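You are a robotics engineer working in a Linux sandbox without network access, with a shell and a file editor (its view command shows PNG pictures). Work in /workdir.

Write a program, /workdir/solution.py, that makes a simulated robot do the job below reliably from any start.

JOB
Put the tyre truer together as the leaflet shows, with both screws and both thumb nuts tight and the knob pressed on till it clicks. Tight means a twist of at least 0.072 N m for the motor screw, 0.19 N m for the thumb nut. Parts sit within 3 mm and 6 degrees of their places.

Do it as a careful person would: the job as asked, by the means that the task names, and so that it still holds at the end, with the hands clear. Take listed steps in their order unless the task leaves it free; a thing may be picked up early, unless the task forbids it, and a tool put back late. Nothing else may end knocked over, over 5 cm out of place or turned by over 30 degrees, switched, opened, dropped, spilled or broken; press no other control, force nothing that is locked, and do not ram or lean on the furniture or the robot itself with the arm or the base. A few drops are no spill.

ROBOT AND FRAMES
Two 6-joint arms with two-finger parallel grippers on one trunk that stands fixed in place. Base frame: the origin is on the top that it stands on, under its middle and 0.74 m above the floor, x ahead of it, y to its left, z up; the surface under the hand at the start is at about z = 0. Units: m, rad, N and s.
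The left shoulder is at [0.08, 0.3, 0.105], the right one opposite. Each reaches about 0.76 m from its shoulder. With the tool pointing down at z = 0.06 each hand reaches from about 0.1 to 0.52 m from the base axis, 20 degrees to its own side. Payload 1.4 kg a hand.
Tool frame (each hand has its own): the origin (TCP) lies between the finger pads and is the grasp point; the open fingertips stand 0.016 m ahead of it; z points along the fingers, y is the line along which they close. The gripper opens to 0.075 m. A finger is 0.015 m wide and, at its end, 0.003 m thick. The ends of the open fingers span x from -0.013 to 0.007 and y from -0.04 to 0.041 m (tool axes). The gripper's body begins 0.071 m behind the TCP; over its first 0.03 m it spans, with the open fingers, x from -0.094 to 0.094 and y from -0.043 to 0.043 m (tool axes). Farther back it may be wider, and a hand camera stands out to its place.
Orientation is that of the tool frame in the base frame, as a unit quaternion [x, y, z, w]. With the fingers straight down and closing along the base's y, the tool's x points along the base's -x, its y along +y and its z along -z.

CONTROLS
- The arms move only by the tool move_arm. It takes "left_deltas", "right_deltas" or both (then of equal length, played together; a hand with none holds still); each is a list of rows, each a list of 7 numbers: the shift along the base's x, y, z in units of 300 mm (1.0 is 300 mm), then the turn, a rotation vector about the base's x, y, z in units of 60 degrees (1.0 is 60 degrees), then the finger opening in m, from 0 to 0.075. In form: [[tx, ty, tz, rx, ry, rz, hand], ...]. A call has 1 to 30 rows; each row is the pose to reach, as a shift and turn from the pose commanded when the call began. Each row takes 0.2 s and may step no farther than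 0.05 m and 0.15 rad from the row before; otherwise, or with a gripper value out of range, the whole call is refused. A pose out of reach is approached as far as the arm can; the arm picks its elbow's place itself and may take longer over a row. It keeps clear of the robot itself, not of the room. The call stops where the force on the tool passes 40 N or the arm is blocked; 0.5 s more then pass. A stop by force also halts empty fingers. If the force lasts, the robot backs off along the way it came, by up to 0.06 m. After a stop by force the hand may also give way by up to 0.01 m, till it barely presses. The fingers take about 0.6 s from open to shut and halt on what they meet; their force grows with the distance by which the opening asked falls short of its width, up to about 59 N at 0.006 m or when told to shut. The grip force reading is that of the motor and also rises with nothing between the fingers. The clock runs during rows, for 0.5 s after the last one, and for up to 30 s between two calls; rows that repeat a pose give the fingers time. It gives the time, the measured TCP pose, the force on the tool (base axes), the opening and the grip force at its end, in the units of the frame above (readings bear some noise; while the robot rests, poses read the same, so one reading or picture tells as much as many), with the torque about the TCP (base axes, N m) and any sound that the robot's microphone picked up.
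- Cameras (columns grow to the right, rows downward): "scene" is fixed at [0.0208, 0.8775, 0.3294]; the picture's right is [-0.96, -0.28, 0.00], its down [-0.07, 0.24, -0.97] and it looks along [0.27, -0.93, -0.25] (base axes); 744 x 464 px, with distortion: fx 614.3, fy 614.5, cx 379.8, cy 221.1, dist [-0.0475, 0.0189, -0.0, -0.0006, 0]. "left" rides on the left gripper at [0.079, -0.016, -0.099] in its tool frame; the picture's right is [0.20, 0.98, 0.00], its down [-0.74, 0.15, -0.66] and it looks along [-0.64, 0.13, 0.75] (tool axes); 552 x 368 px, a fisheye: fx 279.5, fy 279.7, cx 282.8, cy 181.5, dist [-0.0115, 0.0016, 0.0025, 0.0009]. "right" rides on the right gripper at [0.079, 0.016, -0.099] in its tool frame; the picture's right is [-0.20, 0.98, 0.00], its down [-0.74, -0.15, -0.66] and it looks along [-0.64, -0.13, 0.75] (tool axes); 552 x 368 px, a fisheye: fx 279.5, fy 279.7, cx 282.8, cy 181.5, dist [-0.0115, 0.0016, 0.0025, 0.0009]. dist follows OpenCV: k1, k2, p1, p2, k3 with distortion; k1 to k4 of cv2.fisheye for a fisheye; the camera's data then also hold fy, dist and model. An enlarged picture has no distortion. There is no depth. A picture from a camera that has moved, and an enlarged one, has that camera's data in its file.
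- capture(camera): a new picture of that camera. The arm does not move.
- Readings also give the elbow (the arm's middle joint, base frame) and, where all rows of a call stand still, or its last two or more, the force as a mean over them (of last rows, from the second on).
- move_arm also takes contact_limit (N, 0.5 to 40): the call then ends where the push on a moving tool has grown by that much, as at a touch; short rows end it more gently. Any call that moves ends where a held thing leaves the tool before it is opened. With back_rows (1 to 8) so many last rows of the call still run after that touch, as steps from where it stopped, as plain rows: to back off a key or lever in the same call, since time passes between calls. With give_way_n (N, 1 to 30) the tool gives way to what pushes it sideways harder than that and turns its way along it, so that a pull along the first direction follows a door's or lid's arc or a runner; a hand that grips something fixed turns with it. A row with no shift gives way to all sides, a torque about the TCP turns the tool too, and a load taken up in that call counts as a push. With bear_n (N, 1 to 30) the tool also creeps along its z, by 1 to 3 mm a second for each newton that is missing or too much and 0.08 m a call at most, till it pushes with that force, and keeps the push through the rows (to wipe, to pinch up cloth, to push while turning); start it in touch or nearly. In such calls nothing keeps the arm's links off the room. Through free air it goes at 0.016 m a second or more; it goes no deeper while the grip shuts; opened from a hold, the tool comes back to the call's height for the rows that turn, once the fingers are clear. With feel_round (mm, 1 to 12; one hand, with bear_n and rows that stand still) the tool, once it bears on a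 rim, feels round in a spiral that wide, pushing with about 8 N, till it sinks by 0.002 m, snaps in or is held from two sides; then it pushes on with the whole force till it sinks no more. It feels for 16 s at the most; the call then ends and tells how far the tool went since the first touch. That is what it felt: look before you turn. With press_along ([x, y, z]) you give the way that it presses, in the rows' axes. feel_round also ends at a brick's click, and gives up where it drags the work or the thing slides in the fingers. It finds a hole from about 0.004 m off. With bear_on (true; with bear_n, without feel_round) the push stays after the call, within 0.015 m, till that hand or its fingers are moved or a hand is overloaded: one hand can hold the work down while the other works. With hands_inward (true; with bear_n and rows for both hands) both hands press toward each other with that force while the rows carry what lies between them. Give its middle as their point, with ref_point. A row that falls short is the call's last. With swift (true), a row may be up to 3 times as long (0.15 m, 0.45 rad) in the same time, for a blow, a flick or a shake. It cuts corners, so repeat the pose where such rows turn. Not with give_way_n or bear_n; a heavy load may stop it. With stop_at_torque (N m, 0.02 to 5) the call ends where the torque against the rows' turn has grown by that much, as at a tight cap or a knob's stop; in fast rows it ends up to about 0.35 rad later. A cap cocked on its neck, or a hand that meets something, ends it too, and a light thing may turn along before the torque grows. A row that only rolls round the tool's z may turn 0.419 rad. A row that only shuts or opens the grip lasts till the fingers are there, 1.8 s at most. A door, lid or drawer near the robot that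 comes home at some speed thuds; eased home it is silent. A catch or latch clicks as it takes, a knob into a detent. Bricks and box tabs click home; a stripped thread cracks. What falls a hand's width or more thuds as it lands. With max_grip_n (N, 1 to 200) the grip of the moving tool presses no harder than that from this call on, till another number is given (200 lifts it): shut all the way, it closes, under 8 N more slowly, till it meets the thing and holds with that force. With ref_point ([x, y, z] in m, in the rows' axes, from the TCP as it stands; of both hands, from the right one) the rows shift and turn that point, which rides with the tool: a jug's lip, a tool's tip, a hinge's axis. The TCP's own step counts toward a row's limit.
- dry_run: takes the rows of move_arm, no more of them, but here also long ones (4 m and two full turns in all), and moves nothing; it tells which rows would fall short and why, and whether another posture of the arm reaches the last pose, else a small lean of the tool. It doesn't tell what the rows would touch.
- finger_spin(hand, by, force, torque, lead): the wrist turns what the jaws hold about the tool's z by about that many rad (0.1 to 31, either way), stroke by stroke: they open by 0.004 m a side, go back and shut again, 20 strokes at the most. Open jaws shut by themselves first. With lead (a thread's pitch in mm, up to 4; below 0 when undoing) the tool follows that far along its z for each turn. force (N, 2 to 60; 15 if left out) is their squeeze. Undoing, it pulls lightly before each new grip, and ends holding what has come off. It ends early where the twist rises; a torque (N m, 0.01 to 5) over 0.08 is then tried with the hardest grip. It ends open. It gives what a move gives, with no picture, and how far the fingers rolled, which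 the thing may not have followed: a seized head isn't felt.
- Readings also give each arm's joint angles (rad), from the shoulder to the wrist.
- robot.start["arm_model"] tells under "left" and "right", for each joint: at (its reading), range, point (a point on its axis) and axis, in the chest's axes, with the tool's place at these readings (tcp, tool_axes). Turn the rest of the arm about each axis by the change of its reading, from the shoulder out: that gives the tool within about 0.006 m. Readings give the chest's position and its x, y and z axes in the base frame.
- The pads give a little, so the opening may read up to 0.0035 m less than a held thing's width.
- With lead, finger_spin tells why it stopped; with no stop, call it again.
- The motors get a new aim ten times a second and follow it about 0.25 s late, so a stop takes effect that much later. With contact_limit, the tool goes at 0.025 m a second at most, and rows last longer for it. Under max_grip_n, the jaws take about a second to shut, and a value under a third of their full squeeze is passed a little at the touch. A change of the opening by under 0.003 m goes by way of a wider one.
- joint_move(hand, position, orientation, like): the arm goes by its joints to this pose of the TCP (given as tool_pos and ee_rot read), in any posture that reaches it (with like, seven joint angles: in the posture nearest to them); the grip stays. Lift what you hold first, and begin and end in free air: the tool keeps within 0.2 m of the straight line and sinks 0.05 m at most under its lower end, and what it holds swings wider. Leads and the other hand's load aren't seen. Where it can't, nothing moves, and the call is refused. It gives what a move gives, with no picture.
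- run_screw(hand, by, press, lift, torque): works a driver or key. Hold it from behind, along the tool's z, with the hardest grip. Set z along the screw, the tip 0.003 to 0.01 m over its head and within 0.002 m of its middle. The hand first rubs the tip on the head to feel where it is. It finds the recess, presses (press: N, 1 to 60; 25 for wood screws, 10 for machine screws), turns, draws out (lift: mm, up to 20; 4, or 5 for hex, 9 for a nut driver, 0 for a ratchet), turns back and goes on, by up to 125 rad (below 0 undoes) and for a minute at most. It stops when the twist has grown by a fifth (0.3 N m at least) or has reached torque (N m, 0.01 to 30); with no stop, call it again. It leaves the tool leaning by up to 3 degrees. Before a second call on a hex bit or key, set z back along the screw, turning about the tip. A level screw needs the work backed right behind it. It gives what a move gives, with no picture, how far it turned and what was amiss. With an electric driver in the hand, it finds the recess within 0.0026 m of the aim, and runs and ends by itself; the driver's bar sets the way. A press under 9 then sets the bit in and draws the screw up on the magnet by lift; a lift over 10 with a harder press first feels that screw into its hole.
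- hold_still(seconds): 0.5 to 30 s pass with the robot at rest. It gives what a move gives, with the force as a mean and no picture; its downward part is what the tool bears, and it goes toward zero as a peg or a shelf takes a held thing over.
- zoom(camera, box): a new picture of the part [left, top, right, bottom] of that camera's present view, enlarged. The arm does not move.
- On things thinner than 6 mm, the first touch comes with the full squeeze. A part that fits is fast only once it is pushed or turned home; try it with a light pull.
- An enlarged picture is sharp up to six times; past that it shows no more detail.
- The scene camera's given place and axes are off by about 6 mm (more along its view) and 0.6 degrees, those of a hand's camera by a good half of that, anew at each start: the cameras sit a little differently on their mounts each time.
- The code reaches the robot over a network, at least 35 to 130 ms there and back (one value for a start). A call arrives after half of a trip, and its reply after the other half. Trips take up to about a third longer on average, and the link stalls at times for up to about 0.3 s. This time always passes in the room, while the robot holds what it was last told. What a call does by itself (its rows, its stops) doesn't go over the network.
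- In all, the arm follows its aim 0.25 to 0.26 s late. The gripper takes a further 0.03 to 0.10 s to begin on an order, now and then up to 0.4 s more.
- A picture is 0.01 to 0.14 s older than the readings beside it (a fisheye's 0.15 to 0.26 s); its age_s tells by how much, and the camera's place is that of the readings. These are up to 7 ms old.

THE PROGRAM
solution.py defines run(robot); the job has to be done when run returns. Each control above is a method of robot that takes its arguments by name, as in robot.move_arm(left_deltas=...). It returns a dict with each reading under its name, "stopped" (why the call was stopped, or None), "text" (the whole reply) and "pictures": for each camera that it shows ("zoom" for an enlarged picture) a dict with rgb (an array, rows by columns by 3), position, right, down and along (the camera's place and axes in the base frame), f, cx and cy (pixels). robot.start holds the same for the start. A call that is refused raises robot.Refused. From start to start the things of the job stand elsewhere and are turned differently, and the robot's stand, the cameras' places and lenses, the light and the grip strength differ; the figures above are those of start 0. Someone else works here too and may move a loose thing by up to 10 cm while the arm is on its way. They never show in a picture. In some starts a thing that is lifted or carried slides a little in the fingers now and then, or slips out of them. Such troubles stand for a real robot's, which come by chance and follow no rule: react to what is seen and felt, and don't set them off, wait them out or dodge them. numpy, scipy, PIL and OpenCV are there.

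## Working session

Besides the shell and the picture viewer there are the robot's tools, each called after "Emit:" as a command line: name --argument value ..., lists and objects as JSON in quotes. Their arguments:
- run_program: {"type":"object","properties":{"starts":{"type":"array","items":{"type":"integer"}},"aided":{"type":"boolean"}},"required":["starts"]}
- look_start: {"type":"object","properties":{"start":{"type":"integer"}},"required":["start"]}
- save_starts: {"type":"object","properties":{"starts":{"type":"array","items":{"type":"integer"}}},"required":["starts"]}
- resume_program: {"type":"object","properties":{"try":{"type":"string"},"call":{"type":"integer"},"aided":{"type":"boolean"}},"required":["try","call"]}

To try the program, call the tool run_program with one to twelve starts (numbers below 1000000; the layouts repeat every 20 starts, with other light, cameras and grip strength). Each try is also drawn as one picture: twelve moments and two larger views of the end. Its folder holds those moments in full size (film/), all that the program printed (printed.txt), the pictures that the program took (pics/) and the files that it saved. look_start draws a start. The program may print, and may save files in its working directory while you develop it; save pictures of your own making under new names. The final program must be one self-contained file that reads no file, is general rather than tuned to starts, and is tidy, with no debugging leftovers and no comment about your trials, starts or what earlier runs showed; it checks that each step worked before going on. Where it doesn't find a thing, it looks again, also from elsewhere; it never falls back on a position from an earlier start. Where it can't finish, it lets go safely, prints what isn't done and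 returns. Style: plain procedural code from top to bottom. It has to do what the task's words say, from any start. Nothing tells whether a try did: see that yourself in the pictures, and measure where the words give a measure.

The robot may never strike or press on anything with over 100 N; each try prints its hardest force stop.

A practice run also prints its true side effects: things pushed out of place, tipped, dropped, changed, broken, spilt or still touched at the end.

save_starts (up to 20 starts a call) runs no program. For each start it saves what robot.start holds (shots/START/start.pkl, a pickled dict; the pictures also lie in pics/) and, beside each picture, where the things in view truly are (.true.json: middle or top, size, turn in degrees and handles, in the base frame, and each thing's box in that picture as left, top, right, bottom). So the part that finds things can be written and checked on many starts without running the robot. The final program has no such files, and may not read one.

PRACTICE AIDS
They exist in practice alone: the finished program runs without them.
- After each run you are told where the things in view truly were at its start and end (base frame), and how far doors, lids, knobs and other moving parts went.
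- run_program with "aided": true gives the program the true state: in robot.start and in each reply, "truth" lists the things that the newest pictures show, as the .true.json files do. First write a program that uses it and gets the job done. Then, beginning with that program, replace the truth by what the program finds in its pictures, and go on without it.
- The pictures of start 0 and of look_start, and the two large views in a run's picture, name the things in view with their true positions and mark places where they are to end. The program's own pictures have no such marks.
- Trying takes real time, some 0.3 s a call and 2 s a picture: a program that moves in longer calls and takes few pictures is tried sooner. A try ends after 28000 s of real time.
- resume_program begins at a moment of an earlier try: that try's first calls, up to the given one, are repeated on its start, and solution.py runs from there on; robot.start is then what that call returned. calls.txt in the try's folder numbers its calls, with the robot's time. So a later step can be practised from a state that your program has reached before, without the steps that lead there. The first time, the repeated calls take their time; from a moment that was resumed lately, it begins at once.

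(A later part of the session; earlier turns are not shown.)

View /workdir/runs/057_start154/film.png

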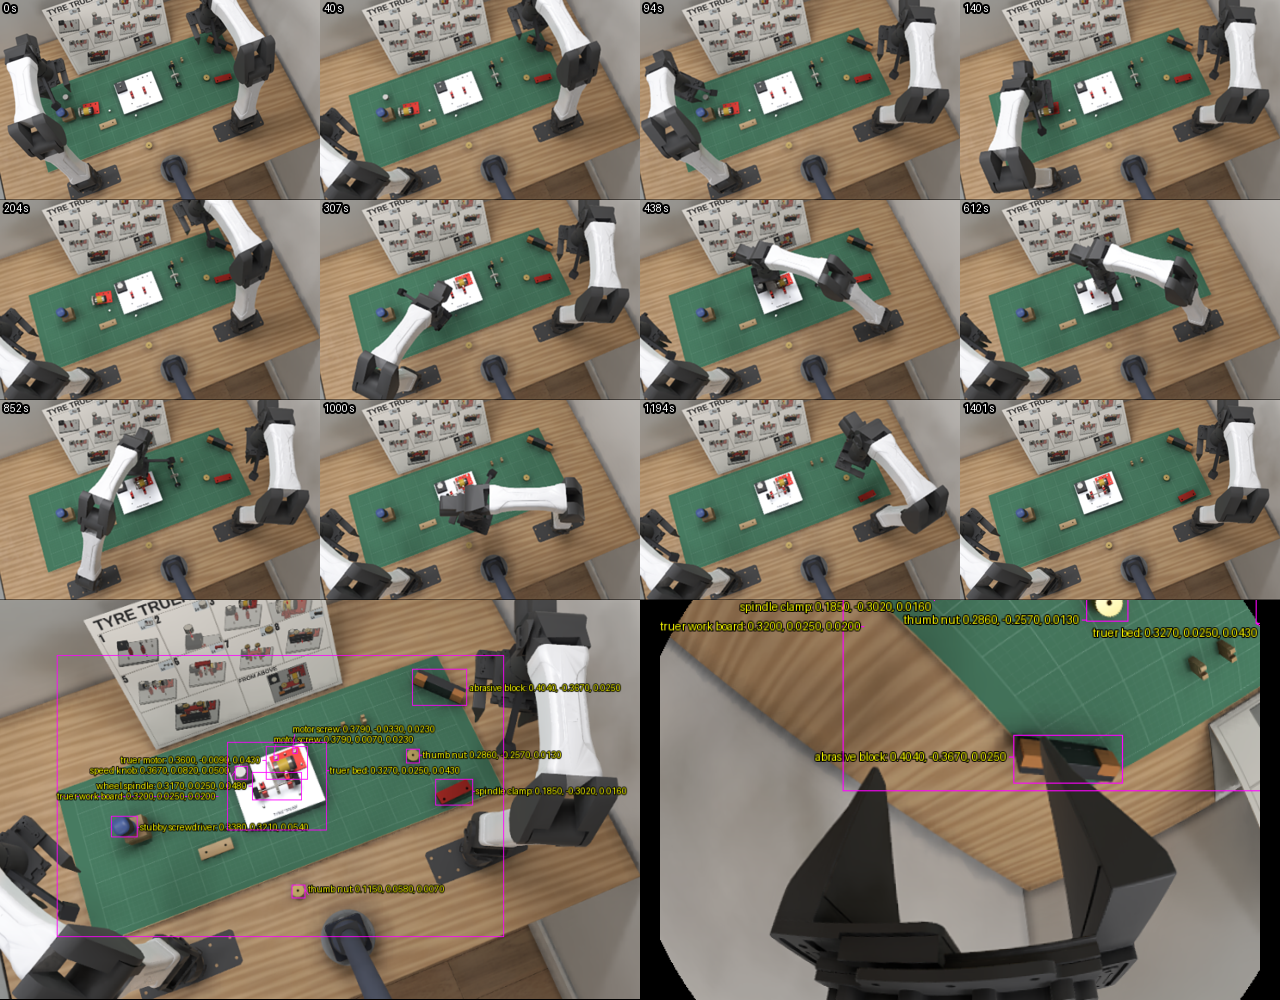

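```bash
cd /workdir && sed -n 1000,1480p solution.py
```

```text
    """The least distance from the points to the obstacles, where that is under most."""
    solids, low, high = near
    apart = np.maximum(low - P.max(0), P.min(0) - high).max(1)
    for i in np.argsort(apart):
        if apart[i] < most:
            most = min(most, distance(solids[i][0], apply(solids[i][1], P)).min())
    return most


def lies_flat(kind, O, others):
    """Whether the part can't be aslant: it doesn't rock, and no board's edge and no other thing holds it up."""
    P = apply(O, shell(MODEL[kind]))
    edge, rocks = off_board(P), kind == 'spindle' or (kind == 'motor' and tilt(O) > 0.3)
    return not rocks and (edge.max() < -0.002 or edge.min() > 0.002) and room(P, obstacles(others)) > 0.003


def best_views(pics, p, count):
    """Copies of the pictures that show a place best."""
    def worth(pic):
        u, v = np.clip(project(pic, apply(inv(pic['T']), p)), 0, np.array(pic['rgb'].shape[1::-1]) - 1).astype(int)
        return view_weight(pic, p) * (shades(pic)[v, u] != SHADES.index('covered'))
    return [dict(pic) for pic in sorted(pics, key=worth)[::-1][:count] if worth(pic) > 0]


def untwisted(kind, O, like):
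    """A round part's pose, turned about its own axis to lie nearest to another."""
    if kind not in ROUND:
        return O
    axis = O[:3, :3] @ ROUND[kind][1]
    return swung(O, apply(O, ROUND[kind][0]), axis * (offset(like, O)[3:] @ axis))


def refit_bed(pics, O, others):
    """The bed's pose from its edges where it is only roughly known, and the share of them that fit."""
    tries = [nudge(O, np.r_[d, 0, 0, 0, a])
             for d in lattice([-0.015] * 2, [0.015] * 2, 0.0015) for a in np.linspace(-0.1, 0.1, 11)]
    O = search_edges(pics, assembly(), tries, others, 3 * MM, 1.5)
    return fit_edges(pics, assembly(), O, [0.004, 0.004, 0, 0, 0, 0.05], np.geomspace(3, 0.4, 9), others, 2 * MM)


def refit(kind, pics, O, others, either_way=True):
    """A lying part's pose from its edges, and the share of them that fit."""
    if kind == 'bed':
        return refit_bed(pics, O, others)
    model = MODEL[kind]
    gap = np.ptp(span(model), axis=0).max() / 40
    reaches, spread = np.geomspace(1.5 + 2.5 * gap / MM, 0.5, 15 if gap > MM else 6), [0.004, 0.004, 0, 0, 0, 0.15]
    if gap < MM:
        O = search_edges(pics, model, [shifted(O, [*d, 0]) for d in lattice([-0.004] * 2, [0.004] * 2, 0.0004)], others, gap, 0.3)
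        reaches, spread[5] = reaches[2:], spread[5] * (abs(O[2, 2]) < 0.7)
    starts = [O, swung(O, apply(O, UP * REVERSIBLE[kind]), UP * np.pi)] if either_way and kind in REVERSIBLE else [O]
    if not lies_flat(kind, O, others):
        spread, middle = [0.004, 0.004, 0.002, 0.1, 0.1, spread[5]], apply(O, span(model).mean(0))
        leans = np.arange(0, 0.75 if gap < MM else 0.3, 0.14) if abs(off_board(middle)) < 20 * gap and tilt(O) < 0.03 else [0]
        starts = [grounded(model, swung(T, middle, [0, -a, 0])) if a else T for T in starts for a in leans]
    found, share = max((fit_edges(pics, model, T, spread, reaches, others, gap) for T in starts), key=lambda fit: fit[1])
    return untwisted(kind, found, O), share


def find(kind, R, pics, low, high, others):
    """The pose of a part that rests as R turns it within an area, and how sure that is."""
    model, views, best = model_of(kind), uncovered(pics, others), (None, 0.0)
    found = guesses(model, standing(model, R), views, low, high, 4)
    for score, O in [g for g in found if g[0] > max(found, key=lambda g: g[0])[0] - 0.15]:
        O, share = refit(kind, best_views(pics, apply(O, span(model).mean(0)), 4), O, others)
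        if room(apply(O, shell(model)), obstacles(others)) > -0.003:
            best = max(best, (O, (score + share) / 2), key=lambda b: b[1])
    return best


# ---------------------------------------------------------------- choosing grasps

LEANS = (0, 0.15, -0.15, 0.3, -0.3, 0.45, 0.6)
ALL_ROUND = np.arange(24) * np.pi / 12
ALONG, ACROSS = (0, np.pi), (np.pi / 2, -np.pi / 2)


def pinch(at, yaw, lean, depth, aside=0.0):
    """Tool pose in a part's axes at which the fingertips reach depth past the point at (all in mm)."""
    return hand_pose(np.array(at) * MM, yaw, lean, yaw) @ pose(p=np.array([-aside, 0, depth - 15.5]) * MM)


def grasp(width, at, depth, yaws, leans, cost=0.0, aside=0.0, use='fit'):
    """Tool poses that the part's symmetry makes one and the same grasp.

    use: to 'fit' the part, to 'raise' it when it has fallen over, or to 'shift' it as it lies.
    """
    poses = [pinch(at, yaw, lean, depth, aside) for yaw in yaws for lean in leans]
    return dict(width=width * MM, cost=cost, use=use, poses=poses)


def end_to_end(yaw):
    """The grasp of a fallen screw between its head and its tip."""
    R = FALLEN['screw'][0]
    G = pose(R.T) @ pinch(R @ [0, 0, 7.5], yaw, 0, 1.7)
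    return dict(width=15.5 * MM, cost=1.5, use='shift', poses=[pose(rz(roll)) @ G for roll in ALL_ROUND])


GRASPS = {
    'knob': [grasp(22, (0, 0, 11), 5, ALL_ROUND, [lean]) for lean in LEANS],
    'motor': [grasp(53.3, (-14.65, -29, 26), 5.6, [yaw], [lean]) for yaw in ACROSS for lean in LEANS]
    + [grasp(28, (-12, -29, 26), 5, [yaw], [lean], 0.5) for yaw in ALONG for lean in LEANS]
    + [grasp(53.3, (-14.65, -29, 26), 5.6, [ACROSS[1]], [lean], 0, 0, 'raise') for lean in (0.75, 0.9)]
    + [grasp(53.3, (-14.65, -29, 26), 5.6, [ACROSS[1]], [lean], 0, 0, 'shift') for lean in (1.1, 1.3, 1.5)],
    'screw': [grasp(9, (0, 0, 12.3), 3.3, ALL_ROUND, [lean]) for lean in LEANS]
    + [grasp(9, (0, 0, 12.3), 1.4, ALL_ROUND, [lean], 0, -3 * np.sign(lean), 'raise') for lean in (0.74, 0.8, -0.58, -0.64)]
    + [grasp(9, (0, 0, 12.3), 2.2, ALL_ROUND, [lean], 0, 0, 'shift') for lean in (1.37, -1.37)]
    + [grasp(9, (0, 0, 12.3), 1.6, ALL_ROUND, [lean], 0, 2.5, 'shift') for lean in (-1.05, 1.69)]
    + [grasp(9, (0, 0, 12.3), 1.4, ALL_ROUND, [lean], 0.5, 3, 'shift') for lean in (-0.85, 1.89)]
    + [end_to_end(yaw) for yaw in ACROSS],
    'spindle': [grasp(6.4, (0, 0, 15.8), -5, ACROSS, LEANS)]
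    + [grasp(31.6, (0, 0, 15.8), 4, ALONG, [lean], 1.0) for lean in LEANS],
    'clamp': [grasp(25, (x, 0, 15.4), 3, [yaw], [lean], abs(x) / 60) for x in (0, -12, 12) for yaw in ALONG for lean in LEANS],
    'nut': [grasp(24.6, (0, 0, 10), 4, ALL_ROUND, [lean], 2 * max(lean - 0.2, 0)) for lean in LEANS]
    + [grasp(24.6, (0, 0, 10), 3, ALL_ROUND, [lean], 0, 0, 'raise') for lean in (0.75, 0.45, -0.45, -0.6)]
    + [grasp(24.6, (0, 0, 9), 3, ALL_ROUND, [lean], 0, 0, 'raise') for lean in (1, 1.2, -1, -1.2)]
    + [grasp(24.6, (0, 0, 9), 3, ALL_ROUND, [lean], 0, 0, 'shift') for lean in (1.57, 1.9, -1.57, -1.9)]
    + [grasp(24.6, (0, 0, 7), 1.5, ALL_ROUND, [lean], 0, 0, 'shift') for lean in (2.6, -2.45)],
    'block': [grasp(18.8, (x, 0, 35.5), 3, [yaw], [lean], abs(x) / 60) for x in (0, -15, 15) for yaw in ALONG for lean in LEANS],
}
# Heights over a part's seat (mm) at which it meets its pins and at which it is let go, and how far the jaws open then.
FIT = {'knob': (9.8, 0, 10), 'motor': (11, 0, 10), 'screw': (10.8, 5.7, 5), 'spindle': (8.6, 0, 8), 'clamp': (26.2, 4.2, 6),
       'nut': (7.5, 5.3, 12), 'block': (11, 5, 3)}


def finger_points(stations, gap):
    """Points on the outside of the finger on the side of +y, closed."""
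    z, *sizes = np.array(FINGER[::-1]).T
    P = []
    for level in stations:
        x0, x1, thick = [np.interp(level, z, size) for size in sizes]
        P += [(x, y, level) for x in np.linspace(x0, x1, int((x1 - x0) / gap) + 2) for y in (0, thick)]
    return np.array(P) * MM


FINGER_POINTS = [finger_points(np.linspace(16.5, -9, 11), 2.5), finger_points(np.linspace(-14, -50, 8), 6)]
# The gripper's body, the wrist, and the camera on its stalk.
BODY_POINTS = [shell([box(-94, 9, -45, 45, -101, -55)], 0.012), shell([rod(2, (-44, 0), -250, -101, 48)], 0.03),
               shell([box(9, 98, -36, 36, -135, -82)], 0.015)]


def hand_points(opening):
    return [np.vstack([(P + [0, opening / 2, 0]) * [1, s, 1] for s in (-1, 1)]) for P in FINGER_POINTS] + BODY_POINTS


def clearance(clouds, T, near, most=0.008):
    """The least distance to the obstacles and the least height over the ground of points that ride on the tool."""
    height = np.inf
    for P in [apply(T, cloud) for cloud in clouds]:
        most, height = room(P, near, most), min(height, (P[:, 2] - ground(P)).min())
    return most, height


def effort(hand, T, opening, lift, near):
    """How awkward it is to work at the pose T and up to lift over it; inf where that can't be done."""
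    free = spare(hand, T)
    free = min(free, spare(hand, shifted(T, UP * lift + 0.003 * outward(hand, T)))) if free > 0.04 else free
    if free < 0.04:
        return np.inf
    clouds = hand_points(opening)
    clear, height = clearance(clouds, T, near)
    if clear < 0.7 * MM or height < MM:
        return np.inf
    clear = min(clear, clearance(clouds[:2], shifted(T, UP * 0.012), near)[0], clearance(clouds[1:], T, near)[1])
    return (3 * (1 - clear / 0.008) ** 2 + max(0, 1 - free / 0.2) ** 2 + 2 * np.arccos(min(-T[2, 2], 1)) ** 2
            + (norm(T[:2, 3] - shoulder(hand)[:2]) / 0.52) ** 6)


def in_sight(hand, T, kind, O):
    """Whether the hand's camera, with the tool at T, sees most of the top of a part at O past the things on the bed."""
    P = span(MODEL[kind])
    top = apply(O, P[P[:, 2] > P[:, 2].max() - 0.1 * MM])
    return hidden(assembly(), world['bed'], (T @ arms[hand]['mount'])[:3, 3], top, 2 * MM).mean() < 0.3


def grasp_effort(hand, kind, O, G, opening, lift, near):
    cost = effort(hand, O @ G, opening, lift, near)
    return cost + (cost < np.inf and kind == 'screw' and not in_sight(hand, O @ G, kind, O))


def ways(kind, *uses):
    return [(hand, i) for hand in SIDE for i, entry in enumerate(GRASPS[kind]) if entry['use'] in uses]


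def options(kind, O, slack, lift, near, among):
    """For each hand and grasp that can hold the part at O: the least effort, its tool pose in the part's axes, the opening."""
    found = {}
    for hand, i in among:
        entry = GRASPS[kind][i]
        for extra, cost in slack:
            opening, cost = min(entry['width'] + extra, OPEN), cost + entry['cost'] + world['failed'].count((kind, hand, i))
            best = min([(grasp_effort(hand, kind, O, G, opening, lift, near) + cost, G, opening) for G in entry['poses']],
                       key=lambda option: option[0])
            if best[0] < found.get((hand, i), [np.inf])[0]:
                found[hand, i] = best
            if best[0] < 1.5:
                break
    return found


# How much wider than the part the jaws may stand to take it, and the cost of that.
TO_TAKE = ((0.016, 0), (0.011, 0.3), (0.007, 1.0))
# How a fallen part may be put down when no hand can stand it up in one go.
HALFWAY = dict(FALLEN, nut=[ry(0.57), ry(np.pi / 2), ry(1.82)])


def resting_places(kind, R, yaws, near):
    """Poses on the mat with room for a part that is turned by R and then by the yaws: a list for each of a few spots."""
    rest, centre = standing(MODEL[kind], R), world['board'][:2, 3]
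    P = apply(rest, shell(MODEL[kind], 0.008))
    slim, radius = np.abs(P[:, :2]).max(0).min() + 0.008, norm(P[:, :2]).max()
    spots = [(room(np.array([[*p, MAT_Z + 0.003]]), near, radius + 0.045), *p)
             for p in lattice(centre - BOARD + slim, centre + BOARD - slim, 0.0125)]
    chosen = []
    for _, x, y in sorted((abs(x - 0.27) + 0.3 * abs(y) - 6 * clear, x, y) for clear, x, y in spots if clear > slim):
        if len(chosen) < 7 and all(np.hypot(x - p[0], y - p[1]) > 0.08 for p in chosen):
            chosen.append((x, y))
            poses = [pose(rz(yaw), [x, y, MAT_Z]) @ rest for yaw in yaws]
            yield [S for S in poses if room(apply(S, P), near) > 0.008 and off_board(apply(S, P)).max() < -0.003]


def handiest(found):
    return dict(sorted(found.items(), key=lambda item: item[1][0])[:8])


def by_way_of_mat(kind, R, takes, onward, near):
    """The best route that puts a part down, turned by R, where one of the onward grasps can take it; a cost comes first."""
    best, floor = (np.inf,), min(t[0] for t in takes.values()) + 2 * min(p[0] for p in onward.values())
    yaws = [0] if kind in ('knob', 'screw', 'nut') and R[2, 2] == 1 else ALL_ROUND[::2]
    for places in resting_places(kind, R, yaws, near):
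        for S in places:
            again = options(kind, S, TO_TAKE[:1], 0.025, near, onward)
            downs = options(kind, S, TO_TAKE[1:2], 0.025, near, takes) if again else {}
            for key in downs:
                cost = takes[key][0] + downs[key][0] + min(again[k][0] + 2 * onward[k][0] for k in again)
                if cost < best[0]:
                    best = cost, *key, takes[key], downs[key], S
        if best[0] < floor + 1.5:
            break
    return best


def plan(part, seat):
    """The next carry toward a seat, if any: the hand, its grasp, how it takes the part and lets go, and where if not there."""
    kind, O, near = part['kind'], part['pose'], obstacles(scene(part))
    (mouth, release, slack), fallen = np.array(FIT[kind]) * MM, tilt(O) > 0.3
    takes = options(kind, O, TO_TAKE, 0.025, near, ways(kind, 'fit', 'raise') if fallen else ways(kind, 'fit'))
    puts = options(kind, shifted(seat, UP * release), [(slack, 0)], mouth - release + 0.012, near, ways(kind, 'fit'))
    routes = [(takes[key][0] + 2 * puts[key][0], *key, takes[key], puts[key], None) for key in takes if key in puts]
    best, detour = min(routes, key=lambda route: route[0], default=(np.inf,)), 5 if kind == 'screw' else 1.5
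    if takes and puts and best[0] > min(t[0] for t in takes.values()) + 2 * min(p[0] for p in puts.values()) + detour + 0.5:
        route = by_way_of_mat(kind, np.eye(3), handiest(takes), handiest(puts), near)
        best = route if route[0] + detour < best[0] else best
    if best[0] == np.inf and fallen:
        takes = options(kind, O, TO_TAKE, 0.014, near, ways(kind, 'raise', 'shift'))
        for R in HALFWAY.get(kind, ()):
            if takes and best[0] == np.inf and tilt(O) - tilt(R) < 1.4:
                best = by_way_of_mat(kind, R, takes, dict.fromkeys(ways(kind, 'raise'), (0.5,)), near)
    return best[1:]


# Turning by strokes: the height on the seated part down to which the fingers reach, how far aside on the pads its axis
# lies, the opening and the lift for going back (all in mm), and the leans to choose from.
STROKE = {'screw': (11, 2, 13.5, 9, (0.1, 0.18, 0.26)), 'nut': (5, -3, 40, 0, (0, 0.1, 0.2, 0.3, 0.4))}


def plan_strokes(kind, seat, near):
    """The hand, the tool's pose in the seat's axes at the start of a clockwise stroke, and the stroke's angle."""
    level, aside, opening, lift, leans = STROKE[kind]
    shut, wide = hand_points(GRASPS[kind][0]['width']), hand_points(opening * MM)
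    headroom, step, best = UP * (lift + FIT[kind][1]) * MM, np.pi / 24, (0, None)
    for hand in SIDE:
        for lean in leans:
            G = pinch((0, 0, 0), 0, lean, 1, aside)
            G = shifted(G, UP * (level * MM - apply(G, shut[0])[:, 2].min()))
            poses = [shifted(seat @ pose(rz(-i * step)) @ G, UP * 0.002) for i in range(48)]
            passes = [min(spare(hand, T), spare(hand, shifted(T, headroom + 0.003 * outward(hand, T)))) > 0.05
                      and min(clearance(shut, T, near)[0], clearance(wide, shifted(T, UP * lift * MM), near)[0]) > 0.5 * MM
                      for T in poses] * 2
            ends = [ok and clearance(wide, T, near, 0.0015)[0] for ok, T in zip(passes, poses)] * 2
            sees = [ok and in_sight(hand, T, kind, seat) for ok, T in zip(passes, poses)] * 2
            for first, n in [(first, n) for first in range(48) for n in range(4, 27)]:
                worth = n * (1 - 0.6 * lean) * max(sees[first], 0.9 * sees[first + n]) * (1 + 120 * ends[first])
                if worth > best[0] and min(ends[first], ends[first + n]) > 0 and all(passes[first:first + n]):
                    best = worth, (hand, pose(rz(-first * step)) @ G, n * step)
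    return best[1]


# ---------------------------------------------------------------- getting about

def raised(hand, T, z):
    """T lifted to the height z and tipped outward as little as the arm needs."""
    tries = (pose(turn(-lean * sideways(hand, T)) @ T[:3, :3], [*T[:2, 3], z]) for lean in np.arange(0, 1.2, 0.03))
    best = (-np.inf, T)
    for lifted in tries:
        best = max(best, (spare(hand, lifted), lifted), key=lambda b: b[0])
        if best[0] > 0.03:
            break
    if best[0] < -0.03:
        raise Trouble('a pose is out of reach')
    return best[1]


def column(hand, T, z):
    """Poses straight up from T to the height z."""
    n = int(max(z - T[2, 3], 0) / 0.015 + 0.9)
    return [T] + [raised(hand, T, T[2, 3] + (z - T[2, 3]) * (i + 1) / n) for i in range(n)]


def past_shoulder(hand, T):
    """T moved outward as far as it takes for the hand's camera to pass its own shoulder."""
    camera = (T @ arms[hand]['mount'])[:3, 3]
    return shifted(T, outward(hand, T) * max(0.125 - norm((camera - shoulder(hand))[:2]), 0))


def bulk(hand, jaws):
    """Points on the hand and on what it holds, in the tool's axes."""
    load = arms[hand]['load']
    if load:
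        return hand_points(load['width']) + [apply(load['held'], shell(MODEL[load['part']['kind']]))]
    return hand_points(jaws)


def surroundings(hand):
    load = arms[hand]['load']
    return obstacles(scene(load['part'] if load else None))


def travel(hand, B, jaws=None, least=0.0):
    """Go up as far as the things on the way ask for, across by the joints, and down to the true pose B."""
    arm, A = arms[hand], tool_pose(hand)
    clouds, near = bulk(hand, max(arm['jaws'], jaws or 0)), surroundings(hand)
    if norm((A - B)[:2, 3]) > 0.04:
        least = max(least, 0.06 + max(T[2, 3] - apply(T, np.vstack(clouds))[:, 2].min() for T in (A, B)))
    for z in [*np.arange(max(min(A[2, 3], B[2, 3]), least), 0.18, 0.015), 0.18]:
        rise, fall = column(hand, A, z), column(hand, B, z)[::-1]
        a, b = read_angles(hand) if len(rise) == 1 else angles_for(hand, rise[-1]), angles_for(hand, fall[0])
        n = int(max(np.abs(b - a).max() / 0.1, norm(offset(rise[-1], fall[0])[:3]) / 0.035)) + 1
        across = [true_pose(hand, c)[0] for c in np.linspace(a, b, n + 1)[1:-1]]
        across = [past_shoulder(hand, T if T[2, 3] > z else raised(hand, T, z)) for T in across]
        if all(min(clearance(clouds, T, near, 0.015)) > 0.014 for T in [rise[-1], *across, fall[0]]):
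            break
    arm['lead'] = np.zeros(6)
    first = [command(hand, T) for T in rise[1:]]
    if jaws is not None and first and not arm['load']:
        glide(hand, first)
        first = []
    done = glide(hand, first + [command(hand, T) for T in across + fall + fall[-1:]], jaws)
    check_load(hand)
    if not done:
        raise Trouble('the arm was stopped on its way')


def holds(hand, width):
    return -0.004 < reading(hand, 'finger_gap') - width < 0.003


def check_load(hand):
    """Make sure that the fingers still hold what they took."""
    load, gap = arms[hand]['load'], float(reading(hand, 'finger_gap'))
    if load and not holds(hand, load['width']):
        arms[hand]['load'] = dict(load, width=gap + MM) if gap > 0.002 else None
        raise Trouble(f"the {load['part']['kind']} slipped in the fingers")


def leaning(hand, x, y, z, yaw):
    """The most upright pose at a place, mirrored for the right hand and kept over the board."""
    y = min(y, 0.46 if world['board'] is None else 0.41 + world['board'][1, 3] * SIDE[hand])
    return raised(hand, hand_pose([x, y * SIDE[hand], z], yaw * SIDE[hand]), z)


def park(hand):
    if not arms[hand]['parked']:
        travel(hand, leaning(hand, 0.25, 0.42, 0.17, 0.5))
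        arms[hand]['parked'] = True


def use(hand):
    park('left' if hand == 'right' else 'right')


def hover_over(hand, T, jaws=None):
    """Travel to the lowest pose over T that is well clear of everything, and choose the side to come in from."""
    use(hand)
    clouds, near = bulk(hand, jaws), surroundings(hand)
    lift = next(h for h in np.arange(0.012, 0.2, 0.004)
                if h > 0.07 or min(clearance(clouds, shifted(T, UP * h), near, 0.01)) > 0.009)
    aside = 0.004 * sideways(hand, T)
    arms[hand]['side'] = max((1, -1), key=lambda s: clearance(clouds, shifted(T, s * aside + UP * 0.012), near)[0])
    above = raised(hand, T, T[2, 3] + lift)
    travel(hand, above, jaws)
    return above


def come_down(hand, T, lift):
    """Come down to a true pose, always from the same side, so that the joints' play is taken up alike each time."""
    goal, now, s = command(hand, T), arms[hand]['aim'], arms[hand]['side']
    top, sidestep = shifted(goal, UP * lift), s * np.r_[0.005 * sideways(hand, T), 0, 0, 0.03]
    if now[2, 3] < top[2, 3]:
        up = [shifted(now, UP * (top[2, 3] - now[2, 3]))] * 2
    else:
        up = [pose(top[:3, :3], np.r_[top[:2, 3], now[2, 3]])]
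    heights = [*np.arange(lift, 0.011, -0.004), *np.arange(min(lift, 0.01), 0.0005, -0.002), 0, 0]
    stops = up + [nudge(top, sidestep * u) for u in (1, 1, 0.5)] + [shifted(goal, UP * z) for z in heights]
    done = glide(hand, stops, step=0.02)
    check_load(hand)
    return done


def correct(hand, T, gain):
    """Learn from how far the tool has come to rest from T."""
    arm, error = arms[hand], offset(T, tool_pose(hand))
    limit = np.repeat([0.009, 0.05], 3)
    arm['lead'] = np.clip(arm['lead'] + gain * error, -limit, limit)
    return error


def line_up(hand, T, lift=0.008):
    arrived = come_down(hand, T, lift)
    fix(hand)
    correct(hand, T, 0.85 * arrived)


# ---------------------------------------------------------------- looking for things

COUNT = {'motor': 1, 'block': 1, 'spindle': 1, 'clamp': 1, 'knob': 1, 'nut': 2, 'screw': 2}
# Where the left hand looks from (x, y, yaw); the right hand's are mirrored.
VIEWS = [(0.33, 0.24, -0.5), (0.44, 0.26, -0.1), (0.37, 0.35, 1.25), (0.36, 0.49, 1.3), (0.25, 0.4, 1.35), (0.28, 0.26, -1.38),
         (0.24, 0.24, -1.8), (0.24, 0.12, -1.63), (0.22, 0.02, -2.45), (0.34, 0.02, -1.7), (0.42, 0.08, -0.61)]
SURE = 0.56


def tour(hand, views, z, measure_tips=False):
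    """Wide pictures from a row of places."""
    pics, tips = [], []
    for i, (x, y, yaw) in enumerate(views):
        try:
            travel(hand, leaning(hand, x, y, z, yaw), OPEN, z - 0.02)
        except Trouble:
            continue
        pics.append(fix(hand))
        if measure_tips and i % 3 == 0:
            tips.append(fingertip_offset(hand))
    if tips:
        arms[hand]['mount'] = shifted(arms[hand]['mount'], -np.median(tips, 0))
        solve_errors()
    park(hand)
    if sum(pic['fixed'] for pic in pics) < 3:
        raise Trouble('the mat was not found')
    return [pic for pic in pics if pic['fixed']]


def first_look():
    """Measure both arms on the mat's grid, and the board's place on it."""
    for hand in SIDE:
        glide(hand, [command(hand, T) for T in column(hand, tool_pose(hand), 0.16)])
    left = tour('left', VIEWS, 0.17, True)
    world['board'] = pose(p=[*board_centre(left), MAT_Z])
    right = tour('right', VIEWS, 0.17, True)
    slip = np.r_[board_centre(left) - board_centre(right), 0]
    for pic in right:
        pic['T'] = shifted(pic['T'], slip)
    for taken in mat['fixes']:
        taken['camera'] = shifted(taken['camera'], slip * (taken['hand'] == 'right'))
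    for _ in range(3):
        solve_errors()
    return left + right


def work_area():
    x, y = world['board'][:2, 3]
    return np.array([0.06, max(y - 0.45, -0.6)]), np.array([x + 0.17, min(y + 0.45, 0.6)])


def spot_things(pics, least, fallen):
    """Add to the world what the pictures show of the things that are not known yet; True once all are.

    From afar a nut that lies upside down passes for an upright one; the close-up before it is taken tells them apart.
    """
    if world['bed'] is None:
        O, sure = find('bed', np.eye(3), pics, *work_area(), scene())
```

```bash
cd /workdir && sed -n 1480,1760p solution.py; sed -n 1890,1945p solution.py
```

```text
        O, sure = find('bed', np.eye(3), pics, *work_area(), scene())
        if sure < least - 0.08:
            return False
        world['bed'] = O
    for kind in COUNT:
        while missing(kind):
            O, sure = max((find(kind, R, pics, *work_area(), scene()) for R in rests(kind)[:3 if fallen else 1]),
                          key=lambda found: found[1])
            if sure < least:
                break
            world['loose'].append(dict(kind=kind, pose=O))
    return not any(map(missing, COUNT))


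def missing(kind):
    return COUNT[kind] - sum(part['kind'] == kind for part in world['loose']) - sum(k == kind for k, _ in world['fitted'])


def search_all(pics, fallen=False):
    """Find the bed and every part, looking again from other places as long as any is missing."""
    for shift in ((0.02, 0.04, 0.2), (-0.03, -0.03, -0.2)):
        if spot_things(pics, SURE, fallen) or spot_things(pics, SURE, True):
            return
        for hand in SIDE:
            use(hand)
            pics = pics[-33:] + tour(hand, np.array(VIEWS) + shift, 0.15)
    spot_things(pics, SURE - 0.1, True)
    if world['bed'] is None:
        raise Trouble('the bed was not found')


def middle_of(kind, O):
    """The middle of a part at a pose, and its radius."""
    P = span(MODEL[kind])
    middle = (P.min(0) + P.max(0)) / 2
    return apply(O, middle), norm(P - middle).max()


def close_up(hand, kind, O):
    """A wide picture and an enlarged one of where a part is expected."""
    middle, radius = middle_of(kind, O)
    return [fix(hand), look_at(hand, middle, 1.1 * radius + 0.012)]


def follow_bed(pics, others, reach=3):
    """Bring the bed's pose up to date."""
    spread, reaches = [0.003, 0.003, 0, 0, 0, 0.03], np.geomspace(reach, 0.4, 6)
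    O, share = fit_edges(pics, assembly(), world['bed'], spread, reaches, others, 1.5 * MM)
    if share < 0.5:
        O, share = max((O, share), refit_bed(pics, world['bed'], others), key=lambda fit: fit[1])
    if share < 0.4:
        raise Trouble('the bed is not where it was')
    world['bed'] = O


# ---------------------------------------------------------------- taking and putting

def look_again(hand, part, any_way=False):
    """Bring a lying part's pose up to date; False if it is turned otherwise than it was."""
    kind, old, others = part['kind'], part['pose'], scene(part)
    pics, middle = close_up(hand, kind, old), middle_of(kind, old)[0][:2]
    O, share = refit(kind, pics[1:], old, others, any_way)
    for R in rests(kind) if any_way and kind in FALLEN else ():
        guess = find(kind, R, pics[1:], middle - 0.012, middle + 0.012, others)[0]
        other, better = (O, share) if guess is None else refit(kind, pics[1:], guess, others)
        if better > share + 0.08:
            O, share = other, better
    if share < 0.45:
        raise Trouble(f'the {kind} is not where it was')
    part['pose'] = O
    return norm(offset(O, old)[3:]) < 0.2


def look_in_hand(pic, load):
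    """Bring a held part's pose in the tool's axes up to date; False if it is in view and yet not found."""
    model, gap = MODEL[load['part']['kind']], middle_of(load['part']['kind'], load['held'])[1] / 25
    own, others = [dict(pic, T=arms[pic['hand']]['mount'])], [(assembly(), inv(tool_of(pic)) @ world['bed'])]
    shown, whole = [len(seen_edges(own[0], model, load['held'], things, gap)[0]) for things in (others, [])]
    if shown < 0.7 * whole:
        return True
    spread, reaches = [0.002, 0.001, 0.0005, 0.02, 0.05, 0.02], (2.5, 1.8, 1.3, 1, 0.7, 0.5, 0.4)
    held, share = fit_edges(own, model, load['held'], spread, reaches, others, gap, load['anchor'])
    if share < 0.6:
        step = np.clip(0.75 * gap, 0.6 * MM, 1.5 * MM)
        tries = [swung(shifted(load['held'], np.array([x, 0, z]) * step), np.array([0, 0, 0.012]), [0, pitch, 0])
                 for x in range(-8, 9) for z in range(-3, 14) for pitch in np.linspace(-0.4, 0.4, 21)]
        slid = search_edges(own, model, tries, others, gap, 0.6 * step / MM)
        slid, better = fit_edges(own, model, slid, np.add(spread, [0, 0, step, 0, 0, 0]), reaches[2:], others, gap)
        if better > max(share + 0.12, 0.55):
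            held, share, load['anchor'] = slid, better, slid
    if share > 0.42:
        load['held'] = held
    return share > 0.42


def take(hand, part, width, G, opening):
    """Grip a lying part with the tool at G in its axes; False if it lies otherwise than planned for."""
    kind = part['kind']
    hover_over(hand, part['pose'] @ G, opening)
    if not look_again(hand, part, True):
        return False
    top = apply(part['pose'], span(MODEL[kind]))[:, 2].max()
    lift = np.clip(top + 0.003 - apply(part['pose'] @ G, [0, 0, 0.0155])[2], 0.008, 0.016)
    line_up(hand, shifted(part['pose'] @ G, UP * (lift + 0.003)))
    for attempt in range(5):
        come_down(hand, part['pose'] @ G, lift)
        if not look_again(hand, part):
            return False
        error = correct(hand, part['pose'] @ G, 0.7)
        if norm(error[:2]) < 0.0011 + 0.0004 * attempt and abs(error[2]) < 0.0014 + 0.0003 * attempt:
            break
    else:
        raise Trouble(f'the fingers did not get round the {kind}')
    set_jaws(hand, 0, 5, max_grip_n=200)
    if not holds(hand, width):
        set_jaws(hand, opening)
        raise Trouble(f'the fingers did not grip the {kind}')
    pics = close_up(hand, kind, part['pose'])
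    held = nudge(np.eye(4), offset(inv(tool_pose(hand)) @ part['pose'] @ G, np.eye(4)) * [1, 0, 1, 0, 1, 0]) @ inv(G)
    load = dict(part=part, width=width, held=held, anchor=held)
    if not look_in_hand(pics[1], load):
        set_jaws(hand, opening)
        raise Trouble(f'the {kind} does not sit well in the fingers')
    arms[hand]['load'] = dict(load, anchor=load['held'])
    return True


def let_go(hand, slack):
    arm = arms[hand]
    load, arm['load'] = arm['load'], None
    load['part']['pose'] = tool_pose(hand) @ load['held']
    set_jaws(hand, load['width'] + slack)
    glide(hand, [shifted(arm['aim'], UP * 0.012)])


def set_down(hand, S):
    """Put the held part on the mat at the pose S."""
    load = arms[hand]['load']
    kind = load['part']['kind']
    hover_over(hand, S @ inv(load['held']))
    look_in_hand(close_up(hand, kind, tool_pose(hand) @ load['held'])[1], load)
    T = S @ inv(load['held'])
    line_up(hand, shifted(T, UP * 0.007))
    for press in (0.002, 0.004, 0.007):
        come_down(hand, shifted(T, -UP * press), 0.01)
        fix(hand)
        if tool_pose(hand)[2, 3] < T[2, 3] + 0.0007:
            break
    let_go(hand, 0.011)
    load['part']['pose'] = grounded(MODEL[kind], pose(S[:3, :3], load['part']['pose'][:3, 3]))


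def study(hand, load):
    """Measure the bed and the held part afresh; the part's pose and the enlarged picture."""
    kind = load['part']['kind']
    pics = close_up(hand, kind, tool_pose(hand) @ load['held'])
    if not look_in_hand(pics[1], load):
        raise Trouble(f'the {kind} has moved in the fingers')
    follow_bed(pics, [(MODEL[kind], tool_pose(hand) @ load['held'])])
    return tool_pose(hand) @ load['held'], pics[1]


def clicked():
    return 'snap' in link['heard'] or 'click' in link['heard']


def put_in(hand, at):
    """Bring the held part on to its pins, or into its hole, and push it down to where it is let go."""
    arm = arms[hand]
    load, kind = arm['load'], arm['load']['part']['kind']
    mouth, release, slack = np.array(FIT[kind]) * MM
    dip, sunk = min(0.006, mouth - release + 0.002), min(0.002, 0.55 * (mouth - release))

    def tool_at(height):
        return shifted(world['bed'] @ at, UP * height) @ inv(load['held'])

    above = hover_over(hand, tool_at(mouth))
    link['heard'] = ''
    study(hand, load)
    if above[2, 3] > tool_at(mouth + 0.02)[2, 3]:
        line_up(hand, raised(hand, tool_at(mouth), above[2, 3] - 0.008))
    for _ in range(2):
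        line_up(hand, tool_at(mouth + 0.005))
    study(hand, load)
    bed, usual = world['bed'], arm['lead'].copy()
    for attempt in range(24):
        seek = 0.0004 * np.sqrt(max(attempt - 3, 0)) * rz(2.4 * attempt)[:, 0]
        come_down(hand, shifted(tool_at(mouth - dip), seek), dip + 0.007)
        O, pic = study(hand, load)
        rim, ray = shifted(world['bed'] @ at, UP * mouth), O[:3, 3] - pic['T'][:3, 3]
        # A nut sinks so little that its height alone proves nothing: it must also be seen in line with its stud.
        aside = norm(np.cross(ray / norm(ray), (O - shifted(rim, UP * (release - mouth)))[:3, 3])) if kind == 'nut' else 0
        if O[2, 3] < rim[2, 3] - sunk and aside < 0.0012:
            break
        if norm(offset(world['bed'], bed)[:3]) > 0.003 or O[2, 3] > rim[2, 3] + 0.008:
            raise Trouble(f'the {kind} has met something on its way in')
        if O[2, 3] > rim[2, 3] + sunk / 2 and attempt % 3 == 0:
            arm['lead'][2] = max(arm['lead'][2] - 0.002, -0.006)
        elif O[2, 3] > rim[2, 3] + sunk / 2:
            O = shifted(O, ray * (rim[2, 3] - O[2, 3]) / ray[2])
            load['held'] = load['anchor'] = inv(tool_pose(hand)) @ O
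        arm['lead'] += offset(shifted(rim, seek), O) * [0.7, 0.7, 0, 0.5, 0.5, 0.5]
        arm['lead'][:2] = np.clip(arm['lead'][:2], usual[:2] - 0.006, usual[:2] + 0.006)
    else:
        raise Trouble(f'the {kind} would not go in')
    for press in (0.002, 0.005, 0.009, 0.014):
        goal = arm['aim'].copy()
        goal[2, 3] = command(hand, tool_at(release - press))[2, 3]
        glide(hand, [goal, goal], step=0.003)
        check_load(hand)
        O, _ = study(hand, load)
        height = (O - world['bed'] @ at)[2, 3]
        if clicked() if kind == 'knob' else height < release + 0.001 or kind in STROKE:
            break
    glide(hand, [shifted(arm['aim'], UP * (press - 0.002))] * 2)
    let_go(hand, slack)


def find_on_pins(pic, kind, at, low, high):
    """A part's pose between two heights over its seat and the share of its edges that fit; off centre only if need be."""
    model, seat, others = MODEL[kind], world['bed'] @ at, [(assembly(), world['bed'])]
    gap, free, fits = middle_of(kind, at)[1] / 25, 0.0 if kind in STROKE else 0.05, []
    spread, reaches = [0.0003, 0.0003, 0.003, free, free, free / 5], (1.5, 1, 0.7, 0.5, 0.4)[2 * (free == 0):]
    for aside, doubt in ((0, 0.0), (0.0016, 0.1)):
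        tries = [shifted(seat, [*xy, z])
                 for xy in lattice([-aside] * 2, [aside] * 2, 0.0004) for z in np.arange(low, high, 0.0003)]
        O, share = fit_edges([pic], model, search_edges([pic], model, tries, others, gap), spread, reaches, others, gap)
        fits.append((O, share - doubt))
        if share > 0.7:
            break
    return max(fits, key=lambda fit: fit[1])


def height_over_seat(hand, part, at, low, high):
    """Measure how far a part on its pins stands over its seat, at the corner that is farthest off."""
    kind, model = part['kind'], MODEL[part['kind']]
    O = shifted(world['bed'] @ at, UP * (low + high) / 2)
    pics = close_up(hand, kind, O)
    follow_bed(pics, [(model, O)], 2)
    O, share = find_on_pins(pics[1], kind, at, low, high)
    if share < 0.42:
        world['placed'] = None
        raise Trouble(f'the {kind} is not on its pins')
    part['pose'], world['released'] = O, part
    return (apply(O, span(model)) - apply(world['bed'] @ at, span(model)))[:, 2].max()


# ---------------------------------------------------------------- turning screws and nuts

# For running a part down: the squeeze (N) and the twist (N m) that ends a stroke. For drawing it tight: the angle of
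# a step, the twist that it needs, and by how much the steps' noisy readings must exceed that in sum.
TWIST = {'screw': (55, 0.1, 0.1, 0.08, 0.25), 'nut': (30, 0.15, 0.035, 0.2, 0.45)}


def twist(hand):
    return reading(hand, 'wrist_torque')[2]


def draw_tight(hand, aims, width, needed, enough):
    """Turn on step by step with the hardest grip; True once the twist has stayed over the needed one for long enough."""
    set_jaws(hand, 0, 2, max_grip_n=200)
    surplus = 0.0
    for aim in aims:
        if not glide(hand, [aim]) or not holds(hand, width):
            return False
        surplus = max(0.0, surplus + twist(hand) - needed)
        if surplus > enough:
            return True
    return False


def swing_back(hand, arc, lift):
    """Go back with open jaws, lift over the poses of a stroke, and down to the first of them."""
    back = [command(hand, shifted(T, UP * lift)) for T in arc[::-1]]
    down = [command(hand, shifted(arc[0], UP * lift * u)) for u in ((1, 0.7, 0.4, 0.2, 0, 0) if lift else (0,))]
    for _ in range(3):
        here = int(np.argmin([norm(offset(T, arms[hand]['aim'])[3:]) for T in back]))
        if glide(hand, [back[here], *back[here:], *down]):
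            return
    raise Trouble('the arm was stopped on its way')

            return set_down(hand, places[np.argmin(costs)])
    raise Trouble(f'there is no room to put the {kind} down')


def free_hands():
    """Put down what the hands hold, and take them out of the way."""
    for hand, arm in arms.items():
        if arm['load']:
            put_aside(hand)
        elif not arm['parked']:
            set_jaws(hand, max(arm['jaws'], reading(hand, 'finger_gap') + 0.006))
    for hand in SIDE:
        park(hand)


def start_afresh(at):
    """Find everything anew. A part that was let go at its seat and shows nowhere else gets a second look there."""
    free_hands()
    pics, released = [pic for hand in SIDE for pic in tour(hand, VIEWS, 0.17)], world['released']
    world.update(bed=None, released=None, loose=[world['placed']] if world['placed'] else [])
    if not spot_things(pics, SURE, True):
        if released and missing(released['kind']):
            world['placed'] = released
            world['loose'].append(released)
        search_all(pics, True)
    if world['placed']:
        world['placed']['pose'] = world['bed'] @ at


def do_step(kind, at):
    for attempt in range(6):
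        try:
            if attempt:
                start_afresh(at)
            return fit(kind, at)
        except (Trouble, link['robot'].Refused) as trouble:
            reason = str(trouble)
            print(f'Setback with the {kind}: {reason}.')
            world['failed'].append(world['choice'])
            world['choice'] = None
    raise Trouble(reason)


def run(robot):
    connect(robot)
    try:
        search_all(first_look())
        for kind, at in STEPS:
            do_step(kind, at)
    except (Trouble, robot.Refused) as trouble:
        print(f"Not done: {', '.join(kind for kind, _ in STEPS[len(world['fitted']):])} ({trouble}).")
    for _ in range(3):
        try:
            return free_hands()
        except (Trouble, robot.Refused) as trouble:
            print(f'The hands are not clear yet ({trouble}).')
```

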